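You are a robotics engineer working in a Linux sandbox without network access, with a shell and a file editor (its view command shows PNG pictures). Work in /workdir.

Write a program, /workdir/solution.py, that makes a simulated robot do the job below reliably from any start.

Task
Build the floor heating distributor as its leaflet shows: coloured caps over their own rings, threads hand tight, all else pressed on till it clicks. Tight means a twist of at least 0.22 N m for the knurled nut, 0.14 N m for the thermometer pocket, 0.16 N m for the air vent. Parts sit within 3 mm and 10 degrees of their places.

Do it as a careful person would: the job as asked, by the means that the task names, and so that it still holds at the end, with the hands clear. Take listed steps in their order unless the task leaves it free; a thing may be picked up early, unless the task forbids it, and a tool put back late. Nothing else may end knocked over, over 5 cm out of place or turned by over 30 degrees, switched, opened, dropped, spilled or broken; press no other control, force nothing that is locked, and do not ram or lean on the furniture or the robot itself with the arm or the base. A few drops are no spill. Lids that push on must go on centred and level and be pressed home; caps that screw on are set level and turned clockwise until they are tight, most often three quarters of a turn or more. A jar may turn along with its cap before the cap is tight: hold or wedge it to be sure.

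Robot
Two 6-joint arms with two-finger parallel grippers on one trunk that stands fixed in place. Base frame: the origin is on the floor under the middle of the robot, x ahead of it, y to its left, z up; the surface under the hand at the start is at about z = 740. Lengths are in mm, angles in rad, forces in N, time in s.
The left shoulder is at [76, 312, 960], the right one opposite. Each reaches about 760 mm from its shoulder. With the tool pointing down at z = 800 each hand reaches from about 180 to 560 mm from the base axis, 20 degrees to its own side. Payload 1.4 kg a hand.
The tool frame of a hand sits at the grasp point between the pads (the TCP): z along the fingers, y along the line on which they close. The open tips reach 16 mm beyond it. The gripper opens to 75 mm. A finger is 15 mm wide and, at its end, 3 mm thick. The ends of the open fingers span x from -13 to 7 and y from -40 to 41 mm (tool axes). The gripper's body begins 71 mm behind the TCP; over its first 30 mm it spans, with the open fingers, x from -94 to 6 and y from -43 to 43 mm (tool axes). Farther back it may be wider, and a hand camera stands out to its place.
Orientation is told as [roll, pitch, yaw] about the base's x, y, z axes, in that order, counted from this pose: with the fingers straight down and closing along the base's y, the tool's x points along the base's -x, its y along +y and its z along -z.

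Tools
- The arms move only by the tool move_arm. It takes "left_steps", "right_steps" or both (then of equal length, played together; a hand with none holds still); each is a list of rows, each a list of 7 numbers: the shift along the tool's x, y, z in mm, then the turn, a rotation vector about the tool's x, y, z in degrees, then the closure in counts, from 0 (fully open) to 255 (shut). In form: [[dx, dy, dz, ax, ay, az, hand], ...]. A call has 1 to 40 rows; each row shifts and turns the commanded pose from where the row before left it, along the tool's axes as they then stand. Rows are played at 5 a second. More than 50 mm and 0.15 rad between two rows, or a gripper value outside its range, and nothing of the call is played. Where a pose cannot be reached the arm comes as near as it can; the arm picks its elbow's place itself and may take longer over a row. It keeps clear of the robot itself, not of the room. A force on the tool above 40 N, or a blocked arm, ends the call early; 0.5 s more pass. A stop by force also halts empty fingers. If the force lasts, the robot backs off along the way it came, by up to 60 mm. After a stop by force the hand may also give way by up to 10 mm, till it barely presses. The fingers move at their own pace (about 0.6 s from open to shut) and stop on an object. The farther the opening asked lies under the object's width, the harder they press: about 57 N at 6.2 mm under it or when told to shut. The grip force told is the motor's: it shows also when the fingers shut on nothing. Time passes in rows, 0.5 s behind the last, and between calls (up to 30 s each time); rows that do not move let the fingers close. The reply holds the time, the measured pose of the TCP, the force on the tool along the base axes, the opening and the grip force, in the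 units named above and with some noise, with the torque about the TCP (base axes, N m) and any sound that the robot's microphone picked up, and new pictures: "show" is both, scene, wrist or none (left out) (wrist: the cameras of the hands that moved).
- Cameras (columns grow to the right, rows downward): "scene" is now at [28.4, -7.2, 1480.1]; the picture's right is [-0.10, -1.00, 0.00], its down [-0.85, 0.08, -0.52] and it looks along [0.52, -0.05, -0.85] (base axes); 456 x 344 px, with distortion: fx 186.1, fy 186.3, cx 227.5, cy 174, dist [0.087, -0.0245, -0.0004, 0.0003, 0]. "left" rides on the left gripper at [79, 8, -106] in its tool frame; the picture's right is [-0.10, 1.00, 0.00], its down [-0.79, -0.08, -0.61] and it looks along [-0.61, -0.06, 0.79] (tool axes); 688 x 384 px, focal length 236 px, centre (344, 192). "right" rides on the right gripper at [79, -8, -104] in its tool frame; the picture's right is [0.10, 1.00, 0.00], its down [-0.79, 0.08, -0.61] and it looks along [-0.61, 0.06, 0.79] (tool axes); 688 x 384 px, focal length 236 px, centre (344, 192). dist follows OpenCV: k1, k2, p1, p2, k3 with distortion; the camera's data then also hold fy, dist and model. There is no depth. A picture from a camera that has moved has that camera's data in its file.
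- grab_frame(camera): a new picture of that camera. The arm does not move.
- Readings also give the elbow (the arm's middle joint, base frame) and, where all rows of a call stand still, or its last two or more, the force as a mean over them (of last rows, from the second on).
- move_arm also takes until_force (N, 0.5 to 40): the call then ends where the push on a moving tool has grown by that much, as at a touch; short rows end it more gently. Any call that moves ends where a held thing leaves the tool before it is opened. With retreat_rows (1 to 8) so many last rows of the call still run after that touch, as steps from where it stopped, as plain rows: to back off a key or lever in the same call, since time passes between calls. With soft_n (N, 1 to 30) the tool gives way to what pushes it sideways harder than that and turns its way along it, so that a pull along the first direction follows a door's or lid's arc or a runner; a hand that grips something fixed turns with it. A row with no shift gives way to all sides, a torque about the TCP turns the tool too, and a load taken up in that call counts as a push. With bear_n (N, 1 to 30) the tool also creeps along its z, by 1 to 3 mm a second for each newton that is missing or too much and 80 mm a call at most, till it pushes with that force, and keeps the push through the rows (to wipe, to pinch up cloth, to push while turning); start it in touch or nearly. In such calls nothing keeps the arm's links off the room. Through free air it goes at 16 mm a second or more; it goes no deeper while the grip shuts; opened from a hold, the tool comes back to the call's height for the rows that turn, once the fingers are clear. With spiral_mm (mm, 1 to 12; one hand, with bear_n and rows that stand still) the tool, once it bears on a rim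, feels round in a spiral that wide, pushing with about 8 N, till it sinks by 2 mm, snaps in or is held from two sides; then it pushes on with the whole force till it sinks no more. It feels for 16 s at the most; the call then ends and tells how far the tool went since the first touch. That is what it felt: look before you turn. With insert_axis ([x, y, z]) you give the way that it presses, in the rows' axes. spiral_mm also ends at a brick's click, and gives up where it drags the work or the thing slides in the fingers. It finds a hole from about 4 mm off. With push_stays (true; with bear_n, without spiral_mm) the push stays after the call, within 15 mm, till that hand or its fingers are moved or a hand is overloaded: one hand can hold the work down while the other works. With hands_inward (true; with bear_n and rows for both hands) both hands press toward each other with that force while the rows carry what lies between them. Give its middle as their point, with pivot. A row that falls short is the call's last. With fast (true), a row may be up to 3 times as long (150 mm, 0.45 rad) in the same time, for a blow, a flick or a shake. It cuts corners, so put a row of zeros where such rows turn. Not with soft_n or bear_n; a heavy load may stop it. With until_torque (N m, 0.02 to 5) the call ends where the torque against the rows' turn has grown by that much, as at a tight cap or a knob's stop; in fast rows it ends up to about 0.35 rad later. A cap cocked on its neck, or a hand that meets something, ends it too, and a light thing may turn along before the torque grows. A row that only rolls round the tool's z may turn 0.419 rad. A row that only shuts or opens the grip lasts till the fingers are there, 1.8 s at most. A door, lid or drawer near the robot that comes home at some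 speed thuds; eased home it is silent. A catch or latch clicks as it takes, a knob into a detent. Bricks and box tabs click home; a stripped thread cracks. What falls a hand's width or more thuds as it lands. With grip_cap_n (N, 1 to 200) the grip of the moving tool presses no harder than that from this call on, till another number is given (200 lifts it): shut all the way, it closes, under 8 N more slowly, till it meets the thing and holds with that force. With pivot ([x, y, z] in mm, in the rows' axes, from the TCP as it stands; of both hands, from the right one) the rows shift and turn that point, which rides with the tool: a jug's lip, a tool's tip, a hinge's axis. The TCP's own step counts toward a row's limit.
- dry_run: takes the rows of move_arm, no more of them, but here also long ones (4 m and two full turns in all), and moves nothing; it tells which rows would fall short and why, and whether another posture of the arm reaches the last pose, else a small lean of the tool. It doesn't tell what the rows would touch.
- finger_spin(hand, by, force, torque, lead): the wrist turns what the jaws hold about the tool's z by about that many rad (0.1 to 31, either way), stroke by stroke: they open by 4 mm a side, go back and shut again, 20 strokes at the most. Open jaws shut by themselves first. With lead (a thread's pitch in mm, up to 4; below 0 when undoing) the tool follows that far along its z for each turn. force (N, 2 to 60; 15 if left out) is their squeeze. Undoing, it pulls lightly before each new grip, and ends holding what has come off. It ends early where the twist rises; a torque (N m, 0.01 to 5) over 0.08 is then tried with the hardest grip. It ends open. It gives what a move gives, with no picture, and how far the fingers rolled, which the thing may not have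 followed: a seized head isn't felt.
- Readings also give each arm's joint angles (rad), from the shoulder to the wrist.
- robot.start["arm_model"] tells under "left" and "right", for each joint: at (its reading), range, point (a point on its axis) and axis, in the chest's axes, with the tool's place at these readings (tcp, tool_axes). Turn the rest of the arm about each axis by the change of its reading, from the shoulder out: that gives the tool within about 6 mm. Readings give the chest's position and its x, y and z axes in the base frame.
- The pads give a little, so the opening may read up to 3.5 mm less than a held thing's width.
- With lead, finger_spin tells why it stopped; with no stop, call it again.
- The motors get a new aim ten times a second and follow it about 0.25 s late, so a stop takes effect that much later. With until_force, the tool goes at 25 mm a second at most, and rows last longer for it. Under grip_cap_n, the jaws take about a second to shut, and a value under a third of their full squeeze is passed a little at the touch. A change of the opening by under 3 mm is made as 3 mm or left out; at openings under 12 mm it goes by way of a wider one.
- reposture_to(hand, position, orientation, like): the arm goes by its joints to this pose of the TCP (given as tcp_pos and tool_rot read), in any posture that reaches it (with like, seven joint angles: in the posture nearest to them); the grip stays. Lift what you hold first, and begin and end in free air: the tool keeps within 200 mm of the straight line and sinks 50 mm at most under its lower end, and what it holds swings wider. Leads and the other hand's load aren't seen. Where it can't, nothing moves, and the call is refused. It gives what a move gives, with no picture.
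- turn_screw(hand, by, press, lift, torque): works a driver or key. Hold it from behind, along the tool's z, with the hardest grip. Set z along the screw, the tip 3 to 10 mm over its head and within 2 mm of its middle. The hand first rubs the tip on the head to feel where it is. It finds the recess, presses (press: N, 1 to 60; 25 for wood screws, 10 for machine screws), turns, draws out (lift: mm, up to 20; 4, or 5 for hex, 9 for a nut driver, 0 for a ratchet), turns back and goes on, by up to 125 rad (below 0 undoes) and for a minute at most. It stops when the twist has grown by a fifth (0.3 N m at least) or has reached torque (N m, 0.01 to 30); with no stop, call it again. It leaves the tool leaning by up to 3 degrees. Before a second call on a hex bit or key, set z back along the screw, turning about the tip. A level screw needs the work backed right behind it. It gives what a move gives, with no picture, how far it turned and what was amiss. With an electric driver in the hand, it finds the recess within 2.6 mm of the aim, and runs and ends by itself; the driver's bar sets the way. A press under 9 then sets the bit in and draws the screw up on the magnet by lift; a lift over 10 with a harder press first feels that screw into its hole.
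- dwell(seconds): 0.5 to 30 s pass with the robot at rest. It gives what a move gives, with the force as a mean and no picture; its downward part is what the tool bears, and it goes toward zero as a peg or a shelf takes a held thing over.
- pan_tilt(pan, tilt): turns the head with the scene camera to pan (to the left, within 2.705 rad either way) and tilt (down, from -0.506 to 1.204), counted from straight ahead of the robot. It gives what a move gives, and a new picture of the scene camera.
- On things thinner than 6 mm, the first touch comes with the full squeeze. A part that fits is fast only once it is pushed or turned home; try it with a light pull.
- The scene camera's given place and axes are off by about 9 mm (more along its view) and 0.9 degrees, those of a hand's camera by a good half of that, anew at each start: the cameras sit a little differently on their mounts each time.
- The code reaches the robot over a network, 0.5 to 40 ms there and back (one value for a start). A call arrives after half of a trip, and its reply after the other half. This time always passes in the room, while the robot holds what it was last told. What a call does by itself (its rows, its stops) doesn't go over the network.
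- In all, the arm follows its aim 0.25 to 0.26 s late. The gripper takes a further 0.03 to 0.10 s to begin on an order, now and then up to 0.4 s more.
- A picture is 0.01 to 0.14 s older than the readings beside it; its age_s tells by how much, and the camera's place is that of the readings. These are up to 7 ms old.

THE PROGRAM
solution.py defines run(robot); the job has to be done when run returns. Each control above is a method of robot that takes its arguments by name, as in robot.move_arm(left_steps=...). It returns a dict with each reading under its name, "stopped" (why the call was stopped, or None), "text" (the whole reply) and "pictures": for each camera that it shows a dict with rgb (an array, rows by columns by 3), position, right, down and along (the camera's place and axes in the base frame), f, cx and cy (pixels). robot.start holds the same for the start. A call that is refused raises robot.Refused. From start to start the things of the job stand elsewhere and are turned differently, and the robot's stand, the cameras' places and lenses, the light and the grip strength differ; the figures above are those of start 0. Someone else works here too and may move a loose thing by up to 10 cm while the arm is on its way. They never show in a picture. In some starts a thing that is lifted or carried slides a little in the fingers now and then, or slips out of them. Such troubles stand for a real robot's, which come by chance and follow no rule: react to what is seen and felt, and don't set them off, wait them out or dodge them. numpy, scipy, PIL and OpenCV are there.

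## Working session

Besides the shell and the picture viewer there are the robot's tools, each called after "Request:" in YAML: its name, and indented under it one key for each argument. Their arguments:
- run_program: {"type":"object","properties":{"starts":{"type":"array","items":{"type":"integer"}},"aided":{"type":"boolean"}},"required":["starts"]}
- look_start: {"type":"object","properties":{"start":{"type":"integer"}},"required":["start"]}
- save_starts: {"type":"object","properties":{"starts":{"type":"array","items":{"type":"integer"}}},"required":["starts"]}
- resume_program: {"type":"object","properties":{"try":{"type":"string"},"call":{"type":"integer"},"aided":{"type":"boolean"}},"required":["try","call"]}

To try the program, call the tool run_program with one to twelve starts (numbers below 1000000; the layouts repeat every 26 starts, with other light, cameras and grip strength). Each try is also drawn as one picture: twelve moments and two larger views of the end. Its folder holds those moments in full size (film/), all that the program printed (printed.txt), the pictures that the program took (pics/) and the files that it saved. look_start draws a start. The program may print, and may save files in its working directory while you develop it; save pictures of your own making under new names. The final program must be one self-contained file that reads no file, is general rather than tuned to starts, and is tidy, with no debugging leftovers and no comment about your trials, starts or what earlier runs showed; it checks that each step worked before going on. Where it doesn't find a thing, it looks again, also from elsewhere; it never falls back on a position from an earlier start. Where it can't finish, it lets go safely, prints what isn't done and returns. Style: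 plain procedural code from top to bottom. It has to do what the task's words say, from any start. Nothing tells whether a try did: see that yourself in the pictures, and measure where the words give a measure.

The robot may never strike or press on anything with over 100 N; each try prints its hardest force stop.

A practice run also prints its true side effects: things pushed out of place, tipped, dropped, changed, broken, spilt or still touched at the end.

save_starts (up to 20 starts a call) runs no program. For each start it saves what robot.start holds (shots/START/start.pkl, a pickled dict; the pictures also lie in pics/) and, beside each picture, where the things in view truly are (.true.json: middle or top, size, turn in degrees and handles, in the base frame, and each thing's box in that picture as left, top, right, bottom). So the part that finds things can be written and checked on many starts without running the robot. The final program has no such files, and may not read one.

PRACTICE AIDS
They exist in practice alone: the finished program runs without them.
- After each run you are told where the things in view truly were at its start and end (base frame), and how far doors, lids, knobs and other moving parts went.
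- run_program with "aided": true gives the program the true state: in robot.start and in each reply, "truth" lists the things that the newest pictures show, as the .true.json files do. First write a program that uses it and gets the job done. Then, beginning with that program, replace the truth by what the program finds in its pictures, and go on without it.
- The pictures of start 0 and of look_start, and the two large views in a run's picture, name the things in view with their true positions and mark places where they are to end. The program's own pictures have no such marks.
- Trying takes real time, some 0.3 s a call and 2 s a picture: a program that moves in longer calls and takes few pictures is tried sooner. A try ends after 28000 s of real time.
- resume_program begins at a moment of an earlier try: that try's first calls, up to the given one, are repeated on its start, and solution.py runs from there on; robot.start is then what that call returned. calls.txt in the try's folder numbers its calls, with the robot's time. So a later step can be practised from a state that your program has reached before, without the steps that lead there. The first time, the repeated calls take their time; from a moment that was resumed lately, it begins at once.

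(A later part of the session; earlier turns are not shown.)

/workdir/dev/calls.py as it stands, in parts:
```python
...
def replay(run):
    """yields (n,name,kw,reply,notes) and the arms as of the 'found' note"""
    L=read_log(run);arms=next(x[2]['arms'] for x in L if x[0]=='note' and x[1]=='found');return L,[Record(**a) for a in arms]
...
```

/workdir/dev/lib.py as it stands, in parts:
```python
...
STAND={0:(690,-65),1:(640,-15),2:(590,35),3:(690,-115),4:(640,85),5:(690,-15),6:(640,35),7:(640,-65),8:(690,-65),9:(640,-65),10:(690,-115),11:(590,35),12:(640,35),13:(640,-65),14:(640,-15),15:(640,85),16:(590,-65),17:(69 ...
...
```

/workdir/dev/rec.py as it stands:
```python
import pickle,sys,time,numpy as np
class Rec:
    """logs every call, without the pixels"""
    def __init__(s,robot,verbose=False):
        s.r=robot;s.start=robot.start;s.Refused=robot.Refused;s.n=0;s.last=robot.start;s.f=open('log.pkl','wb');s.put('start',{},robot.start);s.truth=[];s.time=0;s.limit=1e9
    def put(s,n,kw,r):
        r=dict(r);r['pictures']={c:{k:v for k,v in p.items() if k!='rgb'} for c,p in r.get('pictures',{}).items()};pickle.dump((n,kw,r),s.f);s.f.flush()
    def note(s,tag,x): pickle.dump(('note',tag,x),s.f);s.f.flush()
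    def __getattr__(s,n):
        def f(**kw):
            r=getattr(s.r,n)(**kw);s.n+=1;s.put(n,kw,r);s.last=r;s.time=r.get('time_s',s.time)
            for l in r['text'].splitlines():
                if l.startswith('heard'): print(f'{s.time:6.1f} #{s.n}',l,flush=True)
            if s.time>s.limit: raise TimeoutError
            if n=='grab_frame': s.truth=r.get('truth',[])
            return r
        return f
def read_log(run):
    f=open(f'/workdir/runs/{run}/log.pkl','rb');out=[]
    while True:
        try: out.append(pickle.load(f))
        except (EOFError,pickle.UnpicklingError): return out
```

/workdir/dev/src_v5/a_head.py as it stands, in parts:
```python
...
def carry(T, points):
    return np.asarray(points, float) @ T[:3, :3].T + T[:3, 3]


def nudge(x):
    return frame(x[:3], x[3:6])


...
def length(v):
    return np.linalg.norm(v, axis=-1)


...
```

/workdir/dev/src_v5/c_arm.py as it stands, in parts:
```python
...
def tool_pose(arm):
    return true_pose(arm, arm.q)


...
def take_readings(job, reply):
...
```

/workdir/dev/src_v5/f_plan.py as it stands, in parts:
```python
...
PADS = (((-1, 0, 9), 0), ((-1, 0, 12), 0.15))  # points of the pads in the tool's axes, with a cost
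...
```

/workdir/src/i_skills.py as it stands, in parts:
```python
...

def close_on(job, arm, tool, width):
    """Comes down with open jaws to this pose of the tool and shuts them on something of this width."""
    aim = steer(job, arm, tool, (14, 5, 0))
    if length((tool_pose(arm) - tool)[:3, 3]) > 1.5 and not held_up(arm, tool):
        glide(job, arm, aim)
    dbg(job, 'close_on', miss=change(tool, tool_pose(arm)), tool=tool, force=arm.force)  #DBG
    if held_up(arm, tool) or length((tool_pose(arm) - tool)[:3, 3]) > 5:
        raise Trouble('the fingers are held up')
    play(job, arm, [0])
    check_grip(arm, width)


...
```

```bash
cd /workdir; cat > dev/p15.py <<'E'
from lib import *
R=[]
for run in sorted(os.path.basename(os.path.dirname(f)) for pat in sys.argv[1:] for f in glob.glob(f'/workdir/runs/{pat}_*/out.txt')):
    L=read_log(run);S=[];kind=None;moves=[]
    for x in L:
        if x[0]=='move_arm': moves.append(x)
        if x[0]!='note': continue
        t,v=x[1],x[2]
        if t=='put_in': kind=v['kind']
        if t=='stroke': S.append((kind,v,[],[]));moves=[]
        if t=='turned':
            S[-1][2].append(v);a=S[-1][1]['arm']
            S[-1][3].extend([m[2][a+'_joint angles'] for m in moves if len(S[-1][2])>1]);moves=[]
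    for kind,v,T,Q in S:
        if len(T)<3: continue
        Q=np.array(Q);q=Q[Q[:,2].argmin()]
        w=np.array([t['width'] for t in T]);pad=carry(v['tool'],PADS[0][0]);off=np.array([t['pad']-pad for t in T[1:]])
        R.append((q[2],run[4:],run[:3],kind,v['arm'][0],'y%4d'%pad[1],'x%d'%STAND[int(run.split('start')[1])%26][0],'t%d'%np.degrees(np.arccos(v['tool'][2,2])),'%4d %4d'%(v['start'],v['end']),'off',np.median(off,0).round(1),'max %.1f'%length(off).max(),q))
for r in sorted(R,key=lambda r:r[0]):
    if r[0]<0.72 or int(r[7][1:])>135 and r[0]<1: print(*r[1:])
E
cd dev; python3 p15.py 020 021 025 | cut -c1-150
```

```text
start26 020 nut l y  93 x690 t114   10  -55 off [ 0.6 -0.1  0.7] max 2.7 [ 0.56  1.21  0.    0.91 -0.04  2.24  0.31]
start26 020 nut r y  31 x690 t120   40    0 off [-0.3 -0.4  1.9] max 4.0 [ 0.34  1.15  0.    1.   -0.04  1.27 -0.22]
start26 020 nut r y -31 x690 t114   40   -9 off [0.  1.9 1.8] max 3.8 [ 0.22  1.05  0.    1.29 -0.33  1.14 -0.24]
start26 020 nut r y -93 x690 t114   59  -20 off [0.4 1.2 1.2] max 3.1 [ 0.04  1.17  0.    0.97  0.1   0.69 -0.61]
start26 020 pocket l y 155 x690 t120   14  -45 off [ 0.4  2.  -0.5] max 3.9 [0.47 1.14 0.   1.   0.07 2.22 0.39]
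start26 020 vent r y-155 x690 t108   59  -10 off [ 0.8  1.2 -0.4] max 3.3 [-0.08  1.16  0.    1.03  0.02  0.54 -0.63]
start27 020 nut l y  93 x640 t108   35  -60 off [ 1.1  0.7 -1.8] max 3.3 [0.59 1.16 0.   1.04 0.1  2.67 0.74]
start27 020 nut r y  31 x640 t114   40   -5 off [ 2.2 -0.9  2.4] max 4.5 [ 0.46  0.98  0.    1.42 -0.46  1.36 -0.1 ]
start27 020 nut r y -31 x640 t114   40  -19 off [-0.2  0.1  1.5] max 3.1 [ 0.35  0.9   0.    1.59 -0.53  1.26 -0.15]
start27 020 nut r y -93 x640 t129   65  -20 off [-0.5  1.7  1.1] max 4.5 [ 0.18  1.04  0.    1.02  0.41  0.89 -0.74]
start27 020 pocket l y 155 x640 t144   20  -39 off [ 1.   1.2 -0.8] max 3.2 [0.34 1.12 0.   0.79 0.72 1.96 0.65]
start27 020 vent r y-155 x640 t114   75  -10 off [-0.6  0.7 -1. ] max 2.9 [-0.01  1.11  0.    0.97  0.5   0.49 -1.03]
start28 020 nut l y  93 x590 t129   40  -75 off [ 1.2  0.4 -1.6] max 2.6 [0.52 0.92 0.   1.23 0.52 2.4  1.03]
start28 020 nut l y  31 x590 t144   29  -70 off [ 0.4 -0.7 -1.9] max 4.5 [0.54 1.11 0.   0.75 0.88 2.12 0.98]
start28 020 nut l y -31 x590 t144   10  -59 off [-0.2 -0.4 -0.5] max 3.0 [0.61 1.15 0.   0.69 0.75 2.01 0.68]
start28 020 nut r y -93 x590 t126   80  -20 off [0.2 0.2 0.5] max 3.1 [ 0.22  1.09  0.    0.96  0.63  0.68 -0.97]
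start28 020 pocket l y 155 x590 t144   20  -39 off [ 2.1  1.6 -1.2] max 3.4 [0.3  0.76 0.   1.45 0.34 1.95 0.56]
start28 020 vent r y-155 x590 t108   85  -10 off [ 1.1 -0.5 -0.1] max 2.6 [ 0.04  1.12  0.    1.02  0.62  0.3  -1.18]
start29 020 nut r y  93 x690 t114   40    5 off [1.3 0.5 4.6] max 9.5 [ 0.33  1.16  0.    1.06 -0.19  1.21 -0.15]
start29 020 nut r y  31 x690 t114   40   -9 off [-0.4  0.8 -2.1] max 6.2 [ 0.22  1.09  0.    1.21 -0.25  1.12 -0.2 ]
start29 020 nut r y -31 x690 t114   40  -19 off [0.4 1.  0.3] max 2.3 [ 0.11  1.04  0.    1.29 -0.26  1.02 -0.26]
start29 020 nut r y -93 x690 t114   55  -20 off [0.9 2.  1.5] max 3.3 [-0.05  1.17  0.    0.98  0.14  0.66 -0.58]
start29 020 pocket l y 155 x690 t120   10  -45 off [ 2.2  0.6 -1.3] max 4.2 [0.52 1.3  0.   0.69 0.24 2.18 0.37]
start29 020 vent r y-155 x690 t108   55  -10 off [ 1.2  0.7 -0.9] max 3.3 [-0.18  1.19  0.    0.98  0.08  0.5  -0.59]
start30 020 nut l y  93 x640 t120   40  -60 off [ 0.6  1.4 -0.2] max 2.1 [0.39 0.99 0.   1.21 0.26 2.42 0.87]
start30 020 nut l y  31 x640 t126   35  -30 off [ 0.1  1.4 -1.7] max 3.8 [0.46 1.11 0.   0.93 0.52 2.33 0.92]
start30 020 nut l y -31 x640 t126   20  -29 off [1.1 1.4 1.9] max 4.6 [0.53 1.1  0.   0.97 0.35 2.21 0.72]
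start30 020 nut r y -93 x640 t114   75  -10 off [ 0.9 -0.2  0.4] max 3.2 [ 0.28  1.22  0.    0.87  0.19  0.68 -0.59]
start30 020 pocket l y 155 x640 t144   20  -39 off [3.3 1.7 1.3] max 6.4 [0.14 0.96 0.   1.1  0.5  1.82 0.51]
start30 020 vent r y-155 x640 t114   75  -10 off [ 0.5 -0.  -1.8] max 2.7 [ 0.18  1.15  0.    0.95  0.29  0.61 -0.72]
start31 020 nut l y  93 x690 t108   29  -60 off [-0.1  0.2  0.1] max 1.6 [0.54 1.28 0.   0.82 0.03 2.55 0.53]
start31 020 nut l y  31 x690 t108   20  -20 off [-1.8  1.1  0.4] max 4.3 [ 0.61  1.33  0.    0.74 -0.02  2.46  0.43]
start31 020 nut r y -31 x690 t114   40   -5 off [-0.2  0.8  3.5] max 5.5 [ 0.29  1.12  0.    1.15 -0.25  1.18 -0.21]
start31 020 nut r y -93 x690 t114   59  -15 off [ 1.1  0.  -1. ] max 3.9 [ 0.12  1.22  0.    0.9   0.09  0.72 -0.54]
start31 020 pocket l y 155 x690 t126   20  -39 off [-0.6  3.2 -1.3] max 5.2 [0.38 1.11 0.   0.98 0.22 2.15 0.5 ]
start31 020 vent r y-155 x690 t114   59  -10 off [-0.3  0.5 -1.5] max 2.7 [ 0.01  1.18  0.    0.91  0.2   0.64 -0.65]
start32 020 nut l y  93 x640 t120   40  -60 off [1.  1.  0.9] max 2.6 [0.52 1.12 0.   0.95 0.47 2.58 0.95]
start32 020 nut l y  31 x640 t126   25  -30 off [-1.7  0.2 -2.5] max 5.2 [0.57 1.12 0.   0.91 0.43 2.38 0.77]
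start32 020 nut r y -31 x640 t114   40   -5 off [0.1 0.7 1.4] max 2.6 [ 0.43  0.98  0.    1.44 -0.45  1.33 -0.06]
start32 020 nut r y -93 x640 t129   65  -10 off [-1.1  0.8  0.1] max 3.4 [ 0.27  1.11  0.    0.91  0.43  0.94 -0.59]
start32 020 pocket l y 155 x640 t144   20  -39 off [ 0.8  2.5 -0.7] max 4.5 [0.29 1.   0.   1.02 0.56 1.99 0.58]
start32 020 vent r y-155 x640 t114   75  -10 off [-1.8  1.1 -1.3] max 3.6 [ 0.08  1.1   0.    1.02  0.34  0.54 -0.81]
start33 020 nut l y  93 x640 t108   29  -60 off [-0.6  0.6 -0.3] max 2.2 [0.66 1.21 0.   0.93 0.11 2.64 0.71]
start33 020 nut r y  31 x640 t120   40   -9 off [ 0.6 -0.5  2.1] max 3.5 [ 0.36  0.95  0.    1.4  -0.24  1.28 -0.17]
start33 020 nut r y -31 x640 t120   40  -19 off [ 1.6 -0.4 -0.1] max 3.6 [ 0.25  0.89  0.    1.51 -0.27  1.18 -0.23]
start33 020 nut r y -93 x640 t129   65  -24 off [ 0.3  0.4 -0.5] max 1.8 [ 0.08  1.08  0.    0.96  0.55  0.83 -0.83]
start33 020 pocket l y 155 x640 t129   25  -35 off [-0.8  1.4 -0.3] max 6.9 [0.49 1.08 0.   0.98 0.43 2.25 0.76]
start33 020 vent r y-155 x640 t114   70  -10 off [ 0.2  0.9 -1.5] max 2.6 [-0.1   1.12  0.    0.97  0.55  0.48 -1.02]
start34 020 nut l y  93 x690 t108   20  -55 off [-0.1  0.5 -1.9] max 3.2 [ 0.59  1.35  0.    0.73 -0.01  2.46  0.41]
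start34 020 nut r y  31 x690 t108   40  -15 off [-1.3  1.   2.2] max 5.1 [ 0.33  1.11  0.    1.28 -0.51  1.24 -0.08]
start34 020 nut r y -31 x690 t114   40  -15 off [-0.8  1.4  0.6] max 3.0 [ 0.22  1.05  0.    1.29 -0.33  1.15 -0.17]
start34 020 nut r y -93 x690 t114   50  -19 off [-0.3  1.7  1. ] max 3.9 [ 0.07  1.07  0.    1.22 -0.17  0.87 -0.36]
start34 020 pocket l y 155 x690 t120   14  -45 off [1.8 3.1 0.6] max 4.1 [0.46 1.16 0.   0.96 0.1  2.2  0.43]
start34 020 vent r y-155 x690 t108   59  -10 off [ 1.   1.8 -1.8] max 3.6 [-0.09  1.17  0.    1.01  0.04  0.54 -0.56]
start35 020 nut l y  93 x640 t108   29  -60 off [ 0.9 -1.1 -2.7] max 4.3 [0.68 1.21 0.   0.94 0.09 2.68 0.65]
start35 020 nut r y  31 x640 t120   40   -9 off [-1.2  1.  -1.5] max 4.8 [ 0.37  0.98  0.    1.34 -0.19  1.3  -0.17]
start35 020 nut r y -31 x640 t120   40  -19 off [-0.1  0.6  0.2] max 1.6 [ 0.25  0.92  0.    1.46 -0.22  1.21 -0.24]
start35 020 nut r y -93 x640 t129   65  -24 off [1.4 0.8 0.1] max 3.8 [ 0.09  1.13  0.    0.86  0.63  0.85 -0.84]
start35 020 pocket l y 155 x640 t129   25  -35 off [ 0.9  1.2 -0.6] max 3.7 [0.51 1.04 0.   1.04 0.37 2.27 0.7 ]
start35 020 vent r y-155 x640 t108   70  -10 off [-1.1  1.1 -0.6] max 2.7 [-0.11  1.14  0.    1.02  0.39  0.41 -0.92]
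start51 020 nut l y  93 x640 t120   29  -60 off [ 1.5 -1.  -1.8] max 2.9 [0.56 1.1  0.   1.01 0.3  2.46 0.76]
start51 020 nut l y  31 x640 t126   14  -30 off [ 0.7  0.1 -1.2] max 3.1 [0.61 1.15 0.   0.87 0.35 2.25 0.61]
start51 020 nut r y -31 x640 t114   40  -15 off [ 0.9 -0.4  1.3] max 3.1 [ 0.34  0.93  0.    1.53 -0.46  1.26 -0.17]
start51 020 nut r y -93 x640 t129   65  -20 off [0.9 0.7 1. ] max 4.9 [ 0.18  1.1   0.    0.92  0.5   0.9  -0.76]
start51 020 pocket l y 155 x640 t144   20  -39 off [ 0.2  1.1 -0.7] max 3.1 [0.36 1.07 0.   0.87 0.64 1.98 0.6 ]
start51 020 vent r y-155 x640 t108   75  -10 off [-0.7  1.5 -0.5] max 2.9 [-0.02  1.15  0.    0.99  0.38  0.41 -0.95]
start36 021 nut l y  93 x690 t108    5  -50 off [-0.1 -2.  -1.9] max 9.1 [ 0.61  1.4   0.    0.66 -0.07  2.25  0.21]
start36 021 nut r y  31 x690 t114   40   -9 off [-0.8  1.1  1.3] max 3.1 [ 0.26  1.06  0.    1.26 -0.31  1.2  -0.22]
start36 021 nut r y -31 x690 t114   40  -19 off [ 0.7 -0.4 -1.4] max 3.3 [ 0.14  1.02  0.    1.35 -0.33  1.09 -0.28]
start36 021 nut r y -93 x690 t114   55  -20 off [ 0.9  0.2 -0. ] max 3.4 [-0.03  1.12  0.    1.08  0.04  0.73 -0.59]
start36 021 pocket l y 155 x690 t120   10  -45 off [ 1.9  2.1 -0.3] max 4.5 [0.52 1.31 0.   0.67 0.25 2.17 0.34]
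start36 021 vent r y-155 x690 t114   55  -10 off [ 1.5  1.1 -1.1] max 3.9 [-0.14  1.15  0.    0.95  0.24  0.65 -0.72]
start37 021 nut l y  93 x590 t132   40  -70 off [ 0.7  0.8 -2.5] max 3.3 [0.49 0.99 0.   1.08 0.68 2.35 1.02]
start37 021 nut l y  31 x590 t144   25  -65 off [-0.1  0.7 -0.8] max 2.6 [0.52 1.13 0.   0.74 0.87 2.08 0.84]
start37 021 nut r y -31 x590 t114   40  -15 off [ 2.9 -0.2 -0.3] max 7.4 [ 0.47  0.85  0.    1.7  -0.57  1.36 -0.08]
start37 021 nut r y -93 x590 t120   85  -19 off [ 0.8 -0.4 -2.1] max 3.5 [ 0.21  1.09  0.    1.    0.56  0.59 -1.  ]
start37 021 pocket l y 155 x590 t144   20  -39 off [2.1 0.8 0.3] max 4.5 [0.29 0.82 0.   1.36 0.43 1.95 0.55]
start37 021 vent r y-155 x590 t120   85  -10 off [ 1.   0.4 -1.3] max 3.5 [ 0.1   1.07  0.    0.97  0.77  0.56 -1.2 ]
start38 021 nut l y  93 x640 t120   40  -60 off [-0.4  0.5 -0.5] max 3.2 [0.48 1.13 0.   0.93 0.49 2.48 0.86]
start38 021 nut l y  31 x640 t126   25  -30 off [-0.6  0.1 -1.6] max 4.5 [0.53 1.14 0.   0.88 0.46 2.28 0.69]
start38 021 nut r y -31 x640 t114   40   -9 off [-1.5  0.4  1.2] max 4.1 [ 0.44  0.93  0.    1.52 -0.55  1.34 -0.09]
start38 021 nut r y -93 x640 t114   80  -20 off [0.1 0.6 0.3] max 2.7 [ 0.19  1.15  0.    0.95  0.27  0.54 -0.82]
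start38 021 pocket l y 155 x640 t144   20  -39 off [ 0.5  1.  -0.6] max 1.9 [0.25 1.02 0.   1.   0.57 1.9  0.49]
start38 021 vent r y-155 x640 t108   80  -10 off [ 0.9  1.9 -3.1] max 4.1 [ 0.06  1.12  0.    1.04  0.27  0.39 -0.91]
start39 021 nut l y  93 x640 t114   20  -59 off [ 1.1 -0.6 -0.5] max 3.9 [0.62 1.15 0.   1.01 0.1  2.42 0.57]
start39 021 nut r y  31 x640 t120   40  -15 off [1.5 1.5 1.4] max 4.1 [ 0.38  0.84  0.    1.57 -0.45  1.31 -0.17]
start39 021 nut r y -31 x640 t144   65  -14 off [-8.6  2.6 -7.3] max 15.2 [ 0.26  1.12  0.    0.76  0.68  1.13 -0.77]
start39 021 nut r y -31 x640 t144   65  -14 off [-8.5  2.7 -7.8] max 12.2 [ 0.26  1.12  0.    0.76  0.68  1.13 -0.76]
start39 021 nut r y -31 x640 t144   65  -14 off [-5.6  2.2 -7.2] max 20.7 [ 0.26  1.12  0.    0.76  0.69  1.14 -0.77]
start39 021 nut r y -93 x640 t126   75  -29 off [-0.3  0.5 -2.1] max 6.0 [ 0.05  1.03  0.    1.02  0.52  0.7  -1.06]
start39 021 pocket l y 155 x640 t129   20  -39 off [0.8 1.7 0.8] max 2.5 [0.48 1.08 0.   0.99 0.41 2.19 0.65]
start39 021 vent r y-155 x640 t120   75  -10 off [-2.5  2.4 -8. ] max 11.5 [-0.09  1.08  0.    0.95  0.68  0.59 -1.25]
start40 021 nut l y  93 x640 t120   29  -60 off [-0.6  1.6 -1.8] max 3.8 [0.57 1.07 0.   1.06 0.27 2.46 0.78]
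start40 021 nut l y  31 x640 t126   14  -30 off [-1.8  0.5 -2.6] max 6.2 [0.61 1.12 0.   0.92 0.3  2.25 0.61]
start40 021 nut r y -31 x640 t114   40  -19 off [1.2 0.4 2.5] max 5.0 [ 0.33  0.93  0.    1.54 -0.47  1.23 -0.12]
start40 021 nut r y -93 x640 t114   75  -20 off [ 0.7  1.3 -0.8] max 2.8 [ 0.1   1.15  0.    0.98  0.34  0.53 -0.8 ]
start40 021 pocket l y 155 x640 t144   20  -39 off [1.2 0.3 0.2] max 4.5 [0.36 1.05 0.   0.91 0.61 1.98 0.62]
start40 021 vent r y-155 x640 t108   75  -10 off [ 1.1  1.6 -1.2] max 3.7 [-0.03  1.14  0.    1.01  0.37  0.38 -0.9 ]
start41 021 nut l y  93 x640 t120   40  -60 off [ 0.7  0.2 -1. ] max 2.2 [0.41 1.04 0.   1.13 0.33 2.46 0.68]
start41 021 nut l y  31 x640 t126   29  -29 off [ 0.8 -0.2 -0.1] max 2.2 [0.47 1.1  0.   0.96 0.46 2.32 0.64]
start41 021 nut l y -31 x640 t108   29  -19 off [-0.1 -0.2  0.9] max 2.3 [0.62 1.2  0.   0.99 0.08 2.62 0.5 ]
start41 021 nut r y -93 x640 t114   75  -10 off [-0.5  1.2  0.3] max 4.1 [ 0.3   1.15  0.    1.    0.07  0.71 -0.59]
start41 021 pocket l y 155 x640 t144   20  -39 off [ 0.3  0.3 -0.7] max 2.3 [0.17 1.01 0.   1.03 0.56 1.87 0.32]
start41 021 vent r y-155 x640 t108   80  -10 off [-0.9  0.5 -0.1] max 4.2 [ 0.16  1.15  0.    1.02  0.14  0.48 -0.75]
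start42 021 nut l y  93 x590 t129   29  -74 off [ 0.7  0.1 -1.2] max 4.4 [0.66 1.08 0.   0.93 0.62 2.38 1.03]
start42 021 nut r y  31 x590 t144   75  -10 off [-0.8  0.4 -1.1] max 2.7 [ 0.38  1.16  0.    0.68  0.85  1.07 -0.84]
start42 021 nut r y -31 x590 t144   80  -24 off [-0.2  1.2 -0. ] max 3.8 [ 0.26  1.11  0.    0.77  0.93  1.01 -1.06]
start42 021 nut r y -93 x590 t144   80  -40 off [-0.4  0.5 -1. ] max 1.6 [ 0.15  1.05  0.    0.88  0.95  0.97 -1.2 ]
start42 021 pocket l y 155 x590 t144   20  -39 off [3.5 0.8 0.3] max 8.0 [0.48 0.92 0.   1.15 0.54 2.02 0.77]
start42 021 vent r y-155 x590 t129   80  -10 off [0.6 1.2 0. ] max 3.5 [-0.05  1.03  0.    0.96  0.97  0.68 -1.41]
start44 021 nut l y  93 x590 t144   55  -70 off [ 0.8  0.2 -0.3] max 4.2 [0.36 1.03 0.   0.9  0.97 2.19 1.28]
start44 021 nut l y  31 x590 t144   40  -70 off [ 0.5 -0.8  0.2] max 2.9 [0.46 1.02 0.   0.91 0.85 2.15 1.09]
start44 021 nut l y -31 x590 t144   25  -65 off [ 0.  -1.3 -1. ] max 3.4 [0.55 1.07 0.   0.83 0.78 2.09 0.9 ]
start44 021 nut r y -93 x590 t114   85  -14 off [ 0.3 -0.5  0.6] max 2.5 [ 0.28  1.17  0.    0.93  0.39  0.53 -0.86]
start44 021 pocket l y 155 x590 t144   20  -39 off [0.8 1.3 1.3] max 3.8 [0.19 0.71 0.   1.55 0.26 1.89 0.47]
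start44 021 vent r y-155 x590 t114   85  -10 off [ 1.  1. -1.] max 2.6 [ 0.17  1.13  0.    0.96  0.57  0.47 -1.04]
start45 021 nut l y  93 x640 t114   14  -60 off [ 0.4 -0.1 -1.1] max 4.5 [0.68 1.22 0.   0.9  0.09 2.42 0.56]
start45 021 nut r y  31 x640 t114   40  -19 off [1.2 0.6 0. ] max 3.9 [ 0.27  0.92  0.    1.56 -0.45  1.2  -0.16]
start45 021 nut r y -31 x640 t126   40  -25 off [1.5 0.8 0.5] max 3.5 [ 0.17  0.89  0.    1.41 -0.03  1.17 -0.31]
start45 021 nut r y -93 x640 t126   65  -30 off [1.  0.9 0.9] max 5.2 [-0.01  1.1   0.    0.95  0.61  0.76 -0.91]
start45 021 pocket l y 155 x640 t129   10  -49 off [ 1.2  2.4 -0.1] max 3.3 [0.54 1.08 0.   1.   0.3  2.12 0.56]
start45 021 vent r y-155 x640 t114   65  -10 off [ 1.7  0.7 -0.6] max 2.7 [-0.17  1.12  0.    0.97  0.56  0.51 -0.98]
start46 021 nut l y  93 x590 t129   29  -74 off [0.3 0.1 0.2] max 2.1 [0.66 1.1  0.   0.88 0.67 2.38 1.  ]
start46 021 nut r y  31 x590 t120   40  -19 off [ 0.1  1.  -1. ] max 2.4 [ 0.4   0.82  0.    1.66 -0.35  1.32 -0.09]
start46 021 nut r y -31 x590 t144   70  -20 off [ 0.2  0.7 -0. ] max 1.8 [ 0.27  1.09  0.    0.82  0.86  1.07 -0.8 ]
start46 021 nut r y -93 x590 t126   80  -29 off [ 0.3  0.7 -0.1] max 1.7 [ 0.06  1.07  0.    0.97  0.83  0.67 -1.15]
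start46 021 pocket l y 155 x590 t144   20  -39 off [ 2.4  0.9 -0.4] max 5.0 [0.48 0.94 0.   1.11 0.58 2.03 0.75]
start46 021 vent r y-155 x590 t129   75  -10 off [-0.2  0.2 -0.6] max 1.3 [-0.04  1.02  0.    1.    0.9   0.72 -1.19]
start47 021 nut l y  93 x640 t114   40  -60 off [ 0.4 -0.3 -0.9] max 2.3 [0.5  1.2  0.   0.89 0.44 2.58 0.77]
start47 021 nut l y  31 x640 t108   29  -19 off [ 1.1  1.1 -1.5] max 3.9 [0.6  1.2  0.   0.99 0.08 2.59 0.53]
start47 021 nut r y -31 x640 t120   40   -5 off [-1.1  0.6  2. ] max 3.5 [ 0.44  0.94  0.    1.39 -0.3   1.33 -0.08]
start47 021 nut r y -93 x640 t129   65  -10 off [-1.  -0.3 -0.6] max 2.2 [ 0.27  1.04  0.    1.03  0.32  0.93 -0.59]
start47 021 pocket l y 155 x640 t129   25  -35 off [2.2 2.1 0.4] max 4.7 [0.31 0.97 0.   1.22 0.27 2.13 0.49]
start47 021 vent r y-155 x640 t108   80  -10 off [-0.6  1.2 -1.4] max 4.3 [ 0.05  1.13  0.    1.    0.33  0.37 -0.89]
start43 025 nut l y  93 x690 t114   10  -45 off [-0.3 -0.  -0.5] max 7.6 [0.53 1.33 0.   0.69 0.13 2.19 0.34]
start43 025 nut r y  31 x690 t114   40   -5 off [1.5 0.8 0.7] max 3.4 [ 0.32  1.1   0.    1.18 -0.29  1.23 -0.06]
start43 025 nut r y -31 x690 t120   40   -9 off [0.8 1.  3.3] max 6.8 [ 0.22  1.06  0.    1.17 -0.1   1.16 -0.16]
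start43 025 nut r y -93 x690 t120   50  -19 off [ 0.7  0.8 -0. ] max 5.0 [ 0.07  1.09  0.    1.07  0.08  0.9  -0.38]
start43 025 pocket l y 155 x690 t120   14  -45 off [1.1 2.6 2.8] max 5.9 [ 0.2   1.17  0.    0.96  0.1   1.07 -0.3 ]
start43 025 vent r y-155 x690 t108   59  -10 off [ 0.2  0.9 -0.9] max 2.2 [-0.1   1.17  0.    1.02  0.04  0.51 -0.51]
start48 025 nut l y  93 x690 t126    0  -35 off [ 2.2 -0.1 -0.6] max 5.1 [0.49 1.28 0.   0.64 0.33 1.96 0.31]
start48 025 nut r y  31 x690 t114   40   -9 off [0.3 2.  3.1] max 6.3 [ 0.32  1.12  0.    1.15 -0.26  1.21 -0.13]
start48 025 nut r y -31 x690 t120   40   -9 off [0.9 1.8 1.4] max 4.1 [ 0.22  1.07  0.    1.15 -0.09  1.15 -0.22]
start48 025 nut r y -93 x690 t114   59  -20 off [-0.1  0.1  0.1] max 2.5 [ 0.03  1.19  0.    0.94  0.15  0.66 -0.56]
start48 025 pocket l y 155 x690 t126   14  -45 off [ 2.   2.1 -1.3] max 4.1 [0.44 1.24 0.   0.73 0.38 2.12 0.49]
start48 025 vent r y-155 x690 t108   59  -10 off [-0.8  1.5  1.7] max 3.5 [-0.1   1.18  0.    1.    0.06  0.51 -0.58]
start49 025 nut l y  93 x590 t129   25  -70 off [-0.1  0.6 -0.8] max 2.6 [0.64 1.05 0.   1.   0.53 2.31 0.84]
start49 025 nut r y  31 x590 t120   40  -19 off [0.8 0.8 1.2] max 2.9 [ 0.41  0.84  0.    1.61 -0.3   1.36 -0.15]
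start49 025 nut r y -31 x590 t144   70  -20 off [ 0.2  1.3 -1.8] max 3.5 [ 0.28  1.16  0.    0.7   0.94  1.12 -0.86]
start49 025 nut r y -93 x590 t132   75  -29 off [ 0.   0.9 -1. ] max 1.9 [ 0.11  1.04  0.    0.99  0.79  0.84 -1.07]
start49 025 pocket l y 155 x590 t144   20  -39 off [ 2.5  1.4 -2.4] max 5.4 [0.47 0.97 0.   1.06 0.63 2.01 0.71]
start49 025 vent r y-155 x590 t126   75  -10 off [ 1.3  1.4 -0.2] max 4.3 [-0.04  1.04  0.    0.98  0.9   0.7  -1.24]
start50 025 nut l y  93 x640 t120   40  -60 off [ 1.2 -0.3 -1.3] max 2.5 [0.5  1.07 0.   1.03 0.41 2.52 0.92]
start50 025 nut l y  31 x640 t126   25  -30 off [0.4 0.4 1. ] max 4.6 [0.55 1.07 0.   0.99 0.36 2.32 0.74]
start50 025 nut r y -31 x640 t114   40  -15 off [-0.3  1.   1.2] max 3.2 [ 0.43  0.95  0.    1.48 -0.48  1.32 -0.11]
start50 025 nut r y -93 x640 t129   65  -10 off [-0.   1.7  3. ] max 7.2 [ 0.26  1.07  0.    0.98  0.36  0.92 -0.63]
start50 025 pocket l y 155 x640 t144   20  -39 off [ 1.3  1.2 -1.5] max 3.5 [0.26 0.96 0.   1.1  0.48 1.92 0.53]
start50 025 vent r y-155 x640 t108   80  -10 off [-0.2  1.5 -0.3] max 3.6 [ 0.05  1.16  0.    0.95  0.37  0.36 -0.93]
start62 025 nut l y  93 x690 t108    5  -50 off [ 0.5  0.7 -0.7] max 4.6 [ 0.61  1.38  0.    0.68 -0.07  2.24  0.21]
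start62 025 nut r y  31 x690 t114   40   -9 off [3.1 1.2 1.2] max 8.2 [ 0.26  1.06  0.    1.27 -0.32  1.2  -0.23]
start62 025 nut r y -31 x690 t114   40  -19 off [-1.2  1.2  1.3] max 3.7 [ 0.14  1.01  0.    1.35 -0.32  1.1  -0.29]
start62 025 nut r y -93 x690 t114   55  -20 off [0.5 2.  0.4] max 3.5 [-0.02  1.13  0.    1.08  0.04  0.74 -0.6 ]
start62 025 pocket l y 155 x690 t120   10  -45 off [1.8 2.6 2.4] max 6.5 [0.51 1.3  0.   0.68 0.25 2.16 0.35]
start62 025 vent r y-155 x690 t108   59  -10 off [-0.4  1.5 -0.9] max 3.4 [-0.16  1.22  0.    0.9   0.21  0.5  -0.74]
start64 025 nut l y  93 x640 t120   40  -60 off [ 0.  -0.  -0.8] max 2.4 [0.49 1.13 0.   0.93 0.5  2.49 0.87]
start64 025 nut l y  31 x640 t126   25  -30 off [1.2 0.3 0.8] max 4.3 [0.53 1.13 0.   0.88 0.46 2.28 0.7 ]
start64 025 nut r y -31 x640 t114   40   -9 off [0.5 0.2 0.7] max 2.3 [ 0.44  0.94  0.    1.51 -0.54  1.34 -0.1 ]
start64 025 nut r y -93 x640 t114   80  -20 off [ 0.6 -0.5 -0.6] max 2.7 [ 0.19  1.16  0.    0.94  0.28  0.55 -0.82]
start64 025 pocket l y 155 x640 t144   20  -39 off [ 1.7  1.1 -2.1] max 4.0 [0.25 1.02 0.   0.99 0.58 1.89 0.5 ]
start64 025 vent r y-155 x640 t108   80  -10 off [-0.5  1.4 -0.5] max 3.2 [ 0.06  1.12  0.    1.04  0.28  0.39 -0.92]
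start65 025 nut l y  93 x640 t114   20  -59 off [-0.6 -0.3 -0.5] max 2.6 [0.62 1.15 0.   1.02 0.1  2.42 0.57]
start65 025 nut r y  31 x640 t120   40  -15 off [0.4 0.9 1.5] max 3.8 [ 0.38  0.85  0.    1.57 -0.46  1.3  -0.17]
start65 025 nut r y -31 x640 t144   65  -14 off [-11.3   2.8  -6.3] max 14.6 [ 0.26  1.13  0.    0.74  0.68  1.12 -0.77]
start65 025 nut r y -31 x640 t144   65  -14 off [-8.   3.3 -6.7] max 25.8 [ 0.26  1.13  0.    0.73  0.68  1.12 -0.76]
start65 025 nut r y -93 x640 t126   75  -29 off [-0.4  2.4 -1.8] max 4.6 [ 0.05  1.04  0.    1.02  0.52  0.7  -1.07]
start65 025 pocket l y 155 x640 t129   20  -39 off [ 0.5  1.2 -0.6] max 2.0 [0.48 1.07 0.   1.   0.39 2.19 0.63]
start65 025 vent r y-155 x640 t114   75  -10 off [-2.5  1.5 -3.6] max 6.8 [-0.12  1.07  0.    1.03  0.57  0.46 -1.22]
start68 025 nut l y  93 x590 t129   29  -74 off [ 1.2  0.3 -1. ] max 3.1 [0.66 1.09 0.   0.91 0.64 2.37 1.03]
start68 025 nut r y  31 x590 t144   75  -10 off [ 0.5  1.  -1.9] max 3.9 [ 0.38  1.17  0.    0.68  0.85  1.08 -0.84]
start68 025 nut r y -31 x590 t144   80  -24 off [ 0.1  1.3 -2.7] max 4.1 [ 0.26  1.11  0.    0.77  0.93  1.01 -1.06]
start68 025 nut r y -93 x590 t144   80  -40 off [-0.6  1.  -2. ] max 2.9 [ 0.15  1.06  0.    0.87  0.96  0.98 -1.19]
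start68 025 pocket l y 155 x590 t144   20  -39 off [ 2.3  0.9 -2.2] max 6.5 [0.48 0.92 0.   1.16 0.53 2.02 0.77]
start68 025 vent r y-155 x590 t129   80  -10 off [ 0.5  1.1 -0.7] max 4.5 [-0.05  1.03  0.    0.97  0.96  0.69 -1.4 ]
start70 025 nut l y  93 x590 t144   55  -70 off [ 1.2 -0.4 -3.6] max 5.1 [0.36 1.03 0.   0.9  0.96 2.19 1.27]
start70 025 nut l y  31 x590 t144   40  -70 off [-0.4 -0.4  2.5] max 3.8 [0.46 1.03 0.   0.9  0.86 2.15 1.1 ]
start70 025 nut l y -31 x590 t144   29  -70 off [ 0.7 -0.2 -0.9] max 2.4 [0.55 1.14 0.   0.7  0.9  2.12 1.  ]
start70 025 nut r y -93 x590 t114   85  -14 off [ 0.1  1.5 -0.7] max 2.6 [ 0.28  1.16  0.    0.95  0.38  0.54 -0.85]
start70 025 pocket l y 155 x590 t144   20  -39 off [0.4 1.3 1.2] max 4.4 [0.19 0.71 0.   1.55 0.26 1.9  0.47]
start70 025 vent r y-155 x590 t114   85  -10 off [-0.6  0.  -2.6] max 4.4 [ 0.16  1.13  0.    0.96  0.59  0.47 -1.05]
start72 025 nut l y  93 x590 t129   29  -74 off [ 0.2 -0.8 -0.9] max 2.9 [0.66 1.1  0.   0.89 0.66 2.38 1.  ]
start72 025 nut r y  31 x590 t120   40  -19 off [-0.8 -0.8  0.7] max 2.6 [ 0.39  0.81  0.    1.67 -0.34  1.32 -0.09]
start72 025 nut r y -31 x590 t144   70  -20 off [ 0.2 -0.3  0.9] max 3.4 [ 0.27  1.09  0.    0.83  0.85  1.07 -0.8 ]
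start72 025 nut r y -93 x590 t126   80  -29 off [0.8 0.7 0.4] max 3.4 [ 0.06  1.07  0.    0.97  0.83  0.67 -1.14]
start72 025 pocket l y 155 x590 t144   20  -39 off [ 1.8  0.9 -0.7] max 3.8 [0.48 0.94 0.   1.12 0.57 2.03 0.74]
start72 025 vent r y-155 x590 t129   75  -10 off [ 1.1  0.9 -0.6] max 3.2 [-0.04  1.03  0.    0.99  0.9   0.72 -1.18]
start75 025 nut l y  93 x590 t129   25  -70 off [-0.6  0.8 -1.6] max 3.8 [0.64 1.06 0.   0.99 0.54 2.31 0.84]
start75 025 nut r y  31 x590 t120   40  -19 off [ 1.9  0.1 -0.6] max 4.0 [ 0.41  0.85  0.    1.62 -0.31  1.36 -0.15]
start75 025 nut r y -31 x590 t144   70  -20 off [-1.2  0.1 -1.6] max 6.1 [ 0.28  1.13  0.    0.74  0.92  1.11 -0.85]
start75 025 nut r y -93 x590 t132   75  -29 off [-0.7  0.2 -1.3] max 2.6 [ 0.1   1.04  0.    0.99  0.8   0.84 -1.08]
start75 025 pocket l y 155 x590 t144   20  -39 off [ 3.  -0.1 -2.3] max 5.7 [0.47 0.98 0.   1.06 0.62 2.01 0.69]
start75 025 vent r y-155 x590 t126   75  -10 off [ 0.3  1.2 -1.2] max 2.4 [-0.04  1.04  0.    0.99  0.89  0.7  -1.24]
start77 025 nut l y  93 x640 t120   29  -60 off [ 0.4  0.5 -0.4] max 3.3 [0.57 1.1  0.   1.01 0.31 2.46 0.76]
start77 025 nut l y  31 x640 t126   14  -30 off [-0.3  0.3 -1.7] max 4.6 [0.61 1.15 0.   0.86 0.36 2.25 0.6 ]
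start77 025 nut r y -31 x640 t114   40  -15 off [ 2.1 -0.2 -0.2] max 4.5 [ 0.35  0.94  0.    1.51 -0.45  1.26 -0.19]
start77 025 nut r y -93 x640 t129   65  -20 off [0.3 0.  1.1] max 4.1 [ 0.18  1.1   0.    0.93  0.49  0.9  -0.78]
start77 025 pocket l y 155 x640 t144   20  -39 off [ 1.5  0.6 -2.8] max 4.3 [0.36 1.08 0.   0.86 0.65 1.98 0.61]
start77 025 vent r y-155 x640 t108   75  -10 off [ 0.5  1.1 -0.9] max 3.2 [-0.02  1.14  0.    1.    0.37  0.41 -0.96]
```

```bash
cd /workdir; cat dev/calls.py; cat dev/rec.py | head -60
```

```text
from lib import *
def replay(run):
    """yields (n,name,kw,reply,notes) and the arms as of the 'found' note"""
    L=read_log(run);arms=next(x[2]['arms'] for x in L if x[0]=='note' and x[1]=='found');return L,[Record(**a) for a in arms]
if __name__=='__main__':
    run=sys.argv[1];a,b=map(int,sys.argv[2:4]);L,arms=replay(run);n=-1;job=Record(arms=arms,clicked=False)
    for x in L:
        if x[0]=='note': continue
        n+=1
        if a<=n<=b and x[0]=='move_arm':
            take_readings(job,x[2]);arm=arms['right_steps' in x[1]];rows=x[1][arm.name+'_steps']
            print(n,arm.name[0],len(rows),'rows',np.sum(rows,0)[:6].round(1),'tool',brief(tool_pose(arm)),'F',arm.force,'T',arm.torque,'w',arm.width,'q',arm.q,x[2]['stopped'] or '',[l for l in x[2]['text'].splitlines() if ':' not in l[:22] or l.startswith(('note','heard'))][:2])
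import pickle,sys,time,numpy as np
class Rec:
    """logs every call, without the pixels"""
    def __init__(s,robot,verbose=False):
        s.r=robot;s.start=robot.start;s.Refused=robot.Refused;s.n=0;s.last=robot.start;s.f=open('log.pkl','wb');s.put('start',{},robot.start);s.truth=[];s.time=0;s.limit=1e9
    def put(s,n,kw,r):
        r=dict(r);r['pictures']={c:{k:v for k,v in p.items() if k!='rgb'} for c,p in r.get('pictures',{}).items()};pickle.dump((n,kw,r),s.f);s.f.flush()
    def note(s,tag,x): pickle.dump(('note',tag,x),s.f);s.f.flush()
    def __getattr__(s,n):
        def f(**kw):
            r=getattr(s.r,n)(**kw);s.n+=1;s.put(n,kw,r);s.last=r;s.time=r.get('time_s',s.time)
            for l in r['text'].splitlines():
                if l.startswith('heard'): print(f'{s.time:6.1f} #{s.n}',l,flush=True)
            if s.time>s.limit: raise TimeoutError
            if n=='grab_frame': s.truth=r.get('truth',[])
            return r
        return f
def read_log(run):
    f=open(f'/workdir/runs/{run}/log.pkl','rb');out=[]
    while True:
        try: out.append(pickle.load(f))
        except (EOFError,pickle.UnpicklingError): return out
```

```bash
cd /workdir/dev; cat > p16.py <<'E'
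from calls import *
R=[];allv=[]
for run in sorted(os.path.basename(os.path.dirname(f)) for pat in sys.argv[1:] for f in glob.glob(f'/workdir/runs/{pat}_*/out.txt')):
    try: L,arms=replay(run)
    except StopIteration: continue
    job=Record(arms=arms,clicked=False);S=[];on=False
    for x in L:
        if x[0]=='note':
            t,v=x[1],x[2]
            if t=='put_in': kind=v['kind'];on=False
            if t=='stroke': S.append((kind,v,[]));on=True;ref=None
            if t=='done': on=False
            if t=='close_on' and on: 
                ref=carry(tool_pose(arm),PADS[0][0])-carry(v['tool']@nudge(v['miss']),PADS[0][0])
        elif x[0]=='move_arm':
            take_readings(job,x[2]);arm=arms['right_steps' in x[1]];rows=np.array(x[1][arm.name+'_steps'])
            if on and ref is not None and rows[-1,6]==255 and rows[:,6].min()<255 and len(rows)>4:
                T=tool_pose(arm);S[-1][2].append((carry(T,PADS[0][0])-ref-carry(S[-1][1]['tool'],PADS[0][0]))@T[:3,:3])
    for kind,v,D in S:
        if D: D=np.array(D);allv+=list(D);R.append((length(D).max(),run,kind,v['arm'][0],'t%d'%np.degrees(np.arccos(v['tool'][2,2])),round(v['start']),round(v['end']),np.median(D,0),'xmax %.1f'%D[:,0].max()))
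for r in sorted(R,key=lambda r:-r[0])[:22]: print('%.1f'%r[0],*r[1:])
allv=np.array(allv);print(len(allv),np.percentile(length(allv),[50,90,99]),allv.std(0),allv.mean(0))
E
python3 p16.py 020 021 025
```

```text
15.3 021_start39 nut r t144 65 -15 [ 6.07 -4.61  2.81] xmax 7.2
11.8 021_start39 nut r t144 65 -15 [ 6.97 -3.99  2.66] xmax 11.2
11.7 021_start39 nut r t144 65 -15 [ 5.35 -4.96  2.76] xmax 10.9
11.5 021_start39 vent r t120 75 -10 [ 6.93 -3.61  2.68] xmax 10.2
10.8 025_start65 nut r t144 65 -15 [ 5.66 -4.65  1.32] xmax 10.1
10.7 025_start65 nut r t144 65 -15 [ 1.21 -6.5   0.34] xmax 6.2
10.5 020_start29 nut r t114 40 5 [-6.69 -0.43 -1.3 ] xmax -2.4
9.5 025_start43 nut l t114 10 -45 [-1.34 -1.76  0.18] xmax 3.0
9.1 021_start36 nut l t108 5 -50 [-0.45 -0.81  0.93] xmax 3.2
7.8 025_start62 pocket l t120 10 -45 [-3.83 -0.12 -0.39] xmax 1.1
7.7 025_start50 nut r t129 65 -10 [-4.97  0.12 -2.04] xmax -2.5
7.6 020_start30 pocket l t144 20 -40 [-4.74 -0.53 -0.02] xmax 0.1
7.5 025_start43 nut r t120 40 -10 [-4.67  0.15 -0.91] xmax -3.1
7.2 025_start62 nut r t114 40 -10 [-3.76 -0.83  2.  ] xmax -0.3
7.2 020_start31 nut r t114 40 -5 [-4.74 -0.09 -1.56] xmax -2.3
7.1 021_start37 nut r t114 40 -15 [-2.76 -0.97  2.98] xmax -0.8
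6.9 021_start42 pocket l t144 20 -40 [-3.35 -1.05  0.76] xmax -1.0
6.8 025_start62 nut l t108 5 -50 [-1.86  0.39  0.7 ] xmax 1.4
6.7 025_start48 nut r t114 40 -10 [-5.17  0.88  0.13] xmax -2.9
6.5 021_start39 nut r t126 75 -30 [ 0.96 -4.14  0.73] xmax 4.4
6.1 025_start43 pocket l t120 15 -45 [-3.84 -1.97 -1.87] xmax -2.4
5.9 025_start48 nut r t120 40 -10 [-3.59  0.77  1.02] xmax 0.1
3275 [2.25 4.32 7.8 ] [1.98 0.99 1.3 ] [-1.39 -0.57 -0.04]
```

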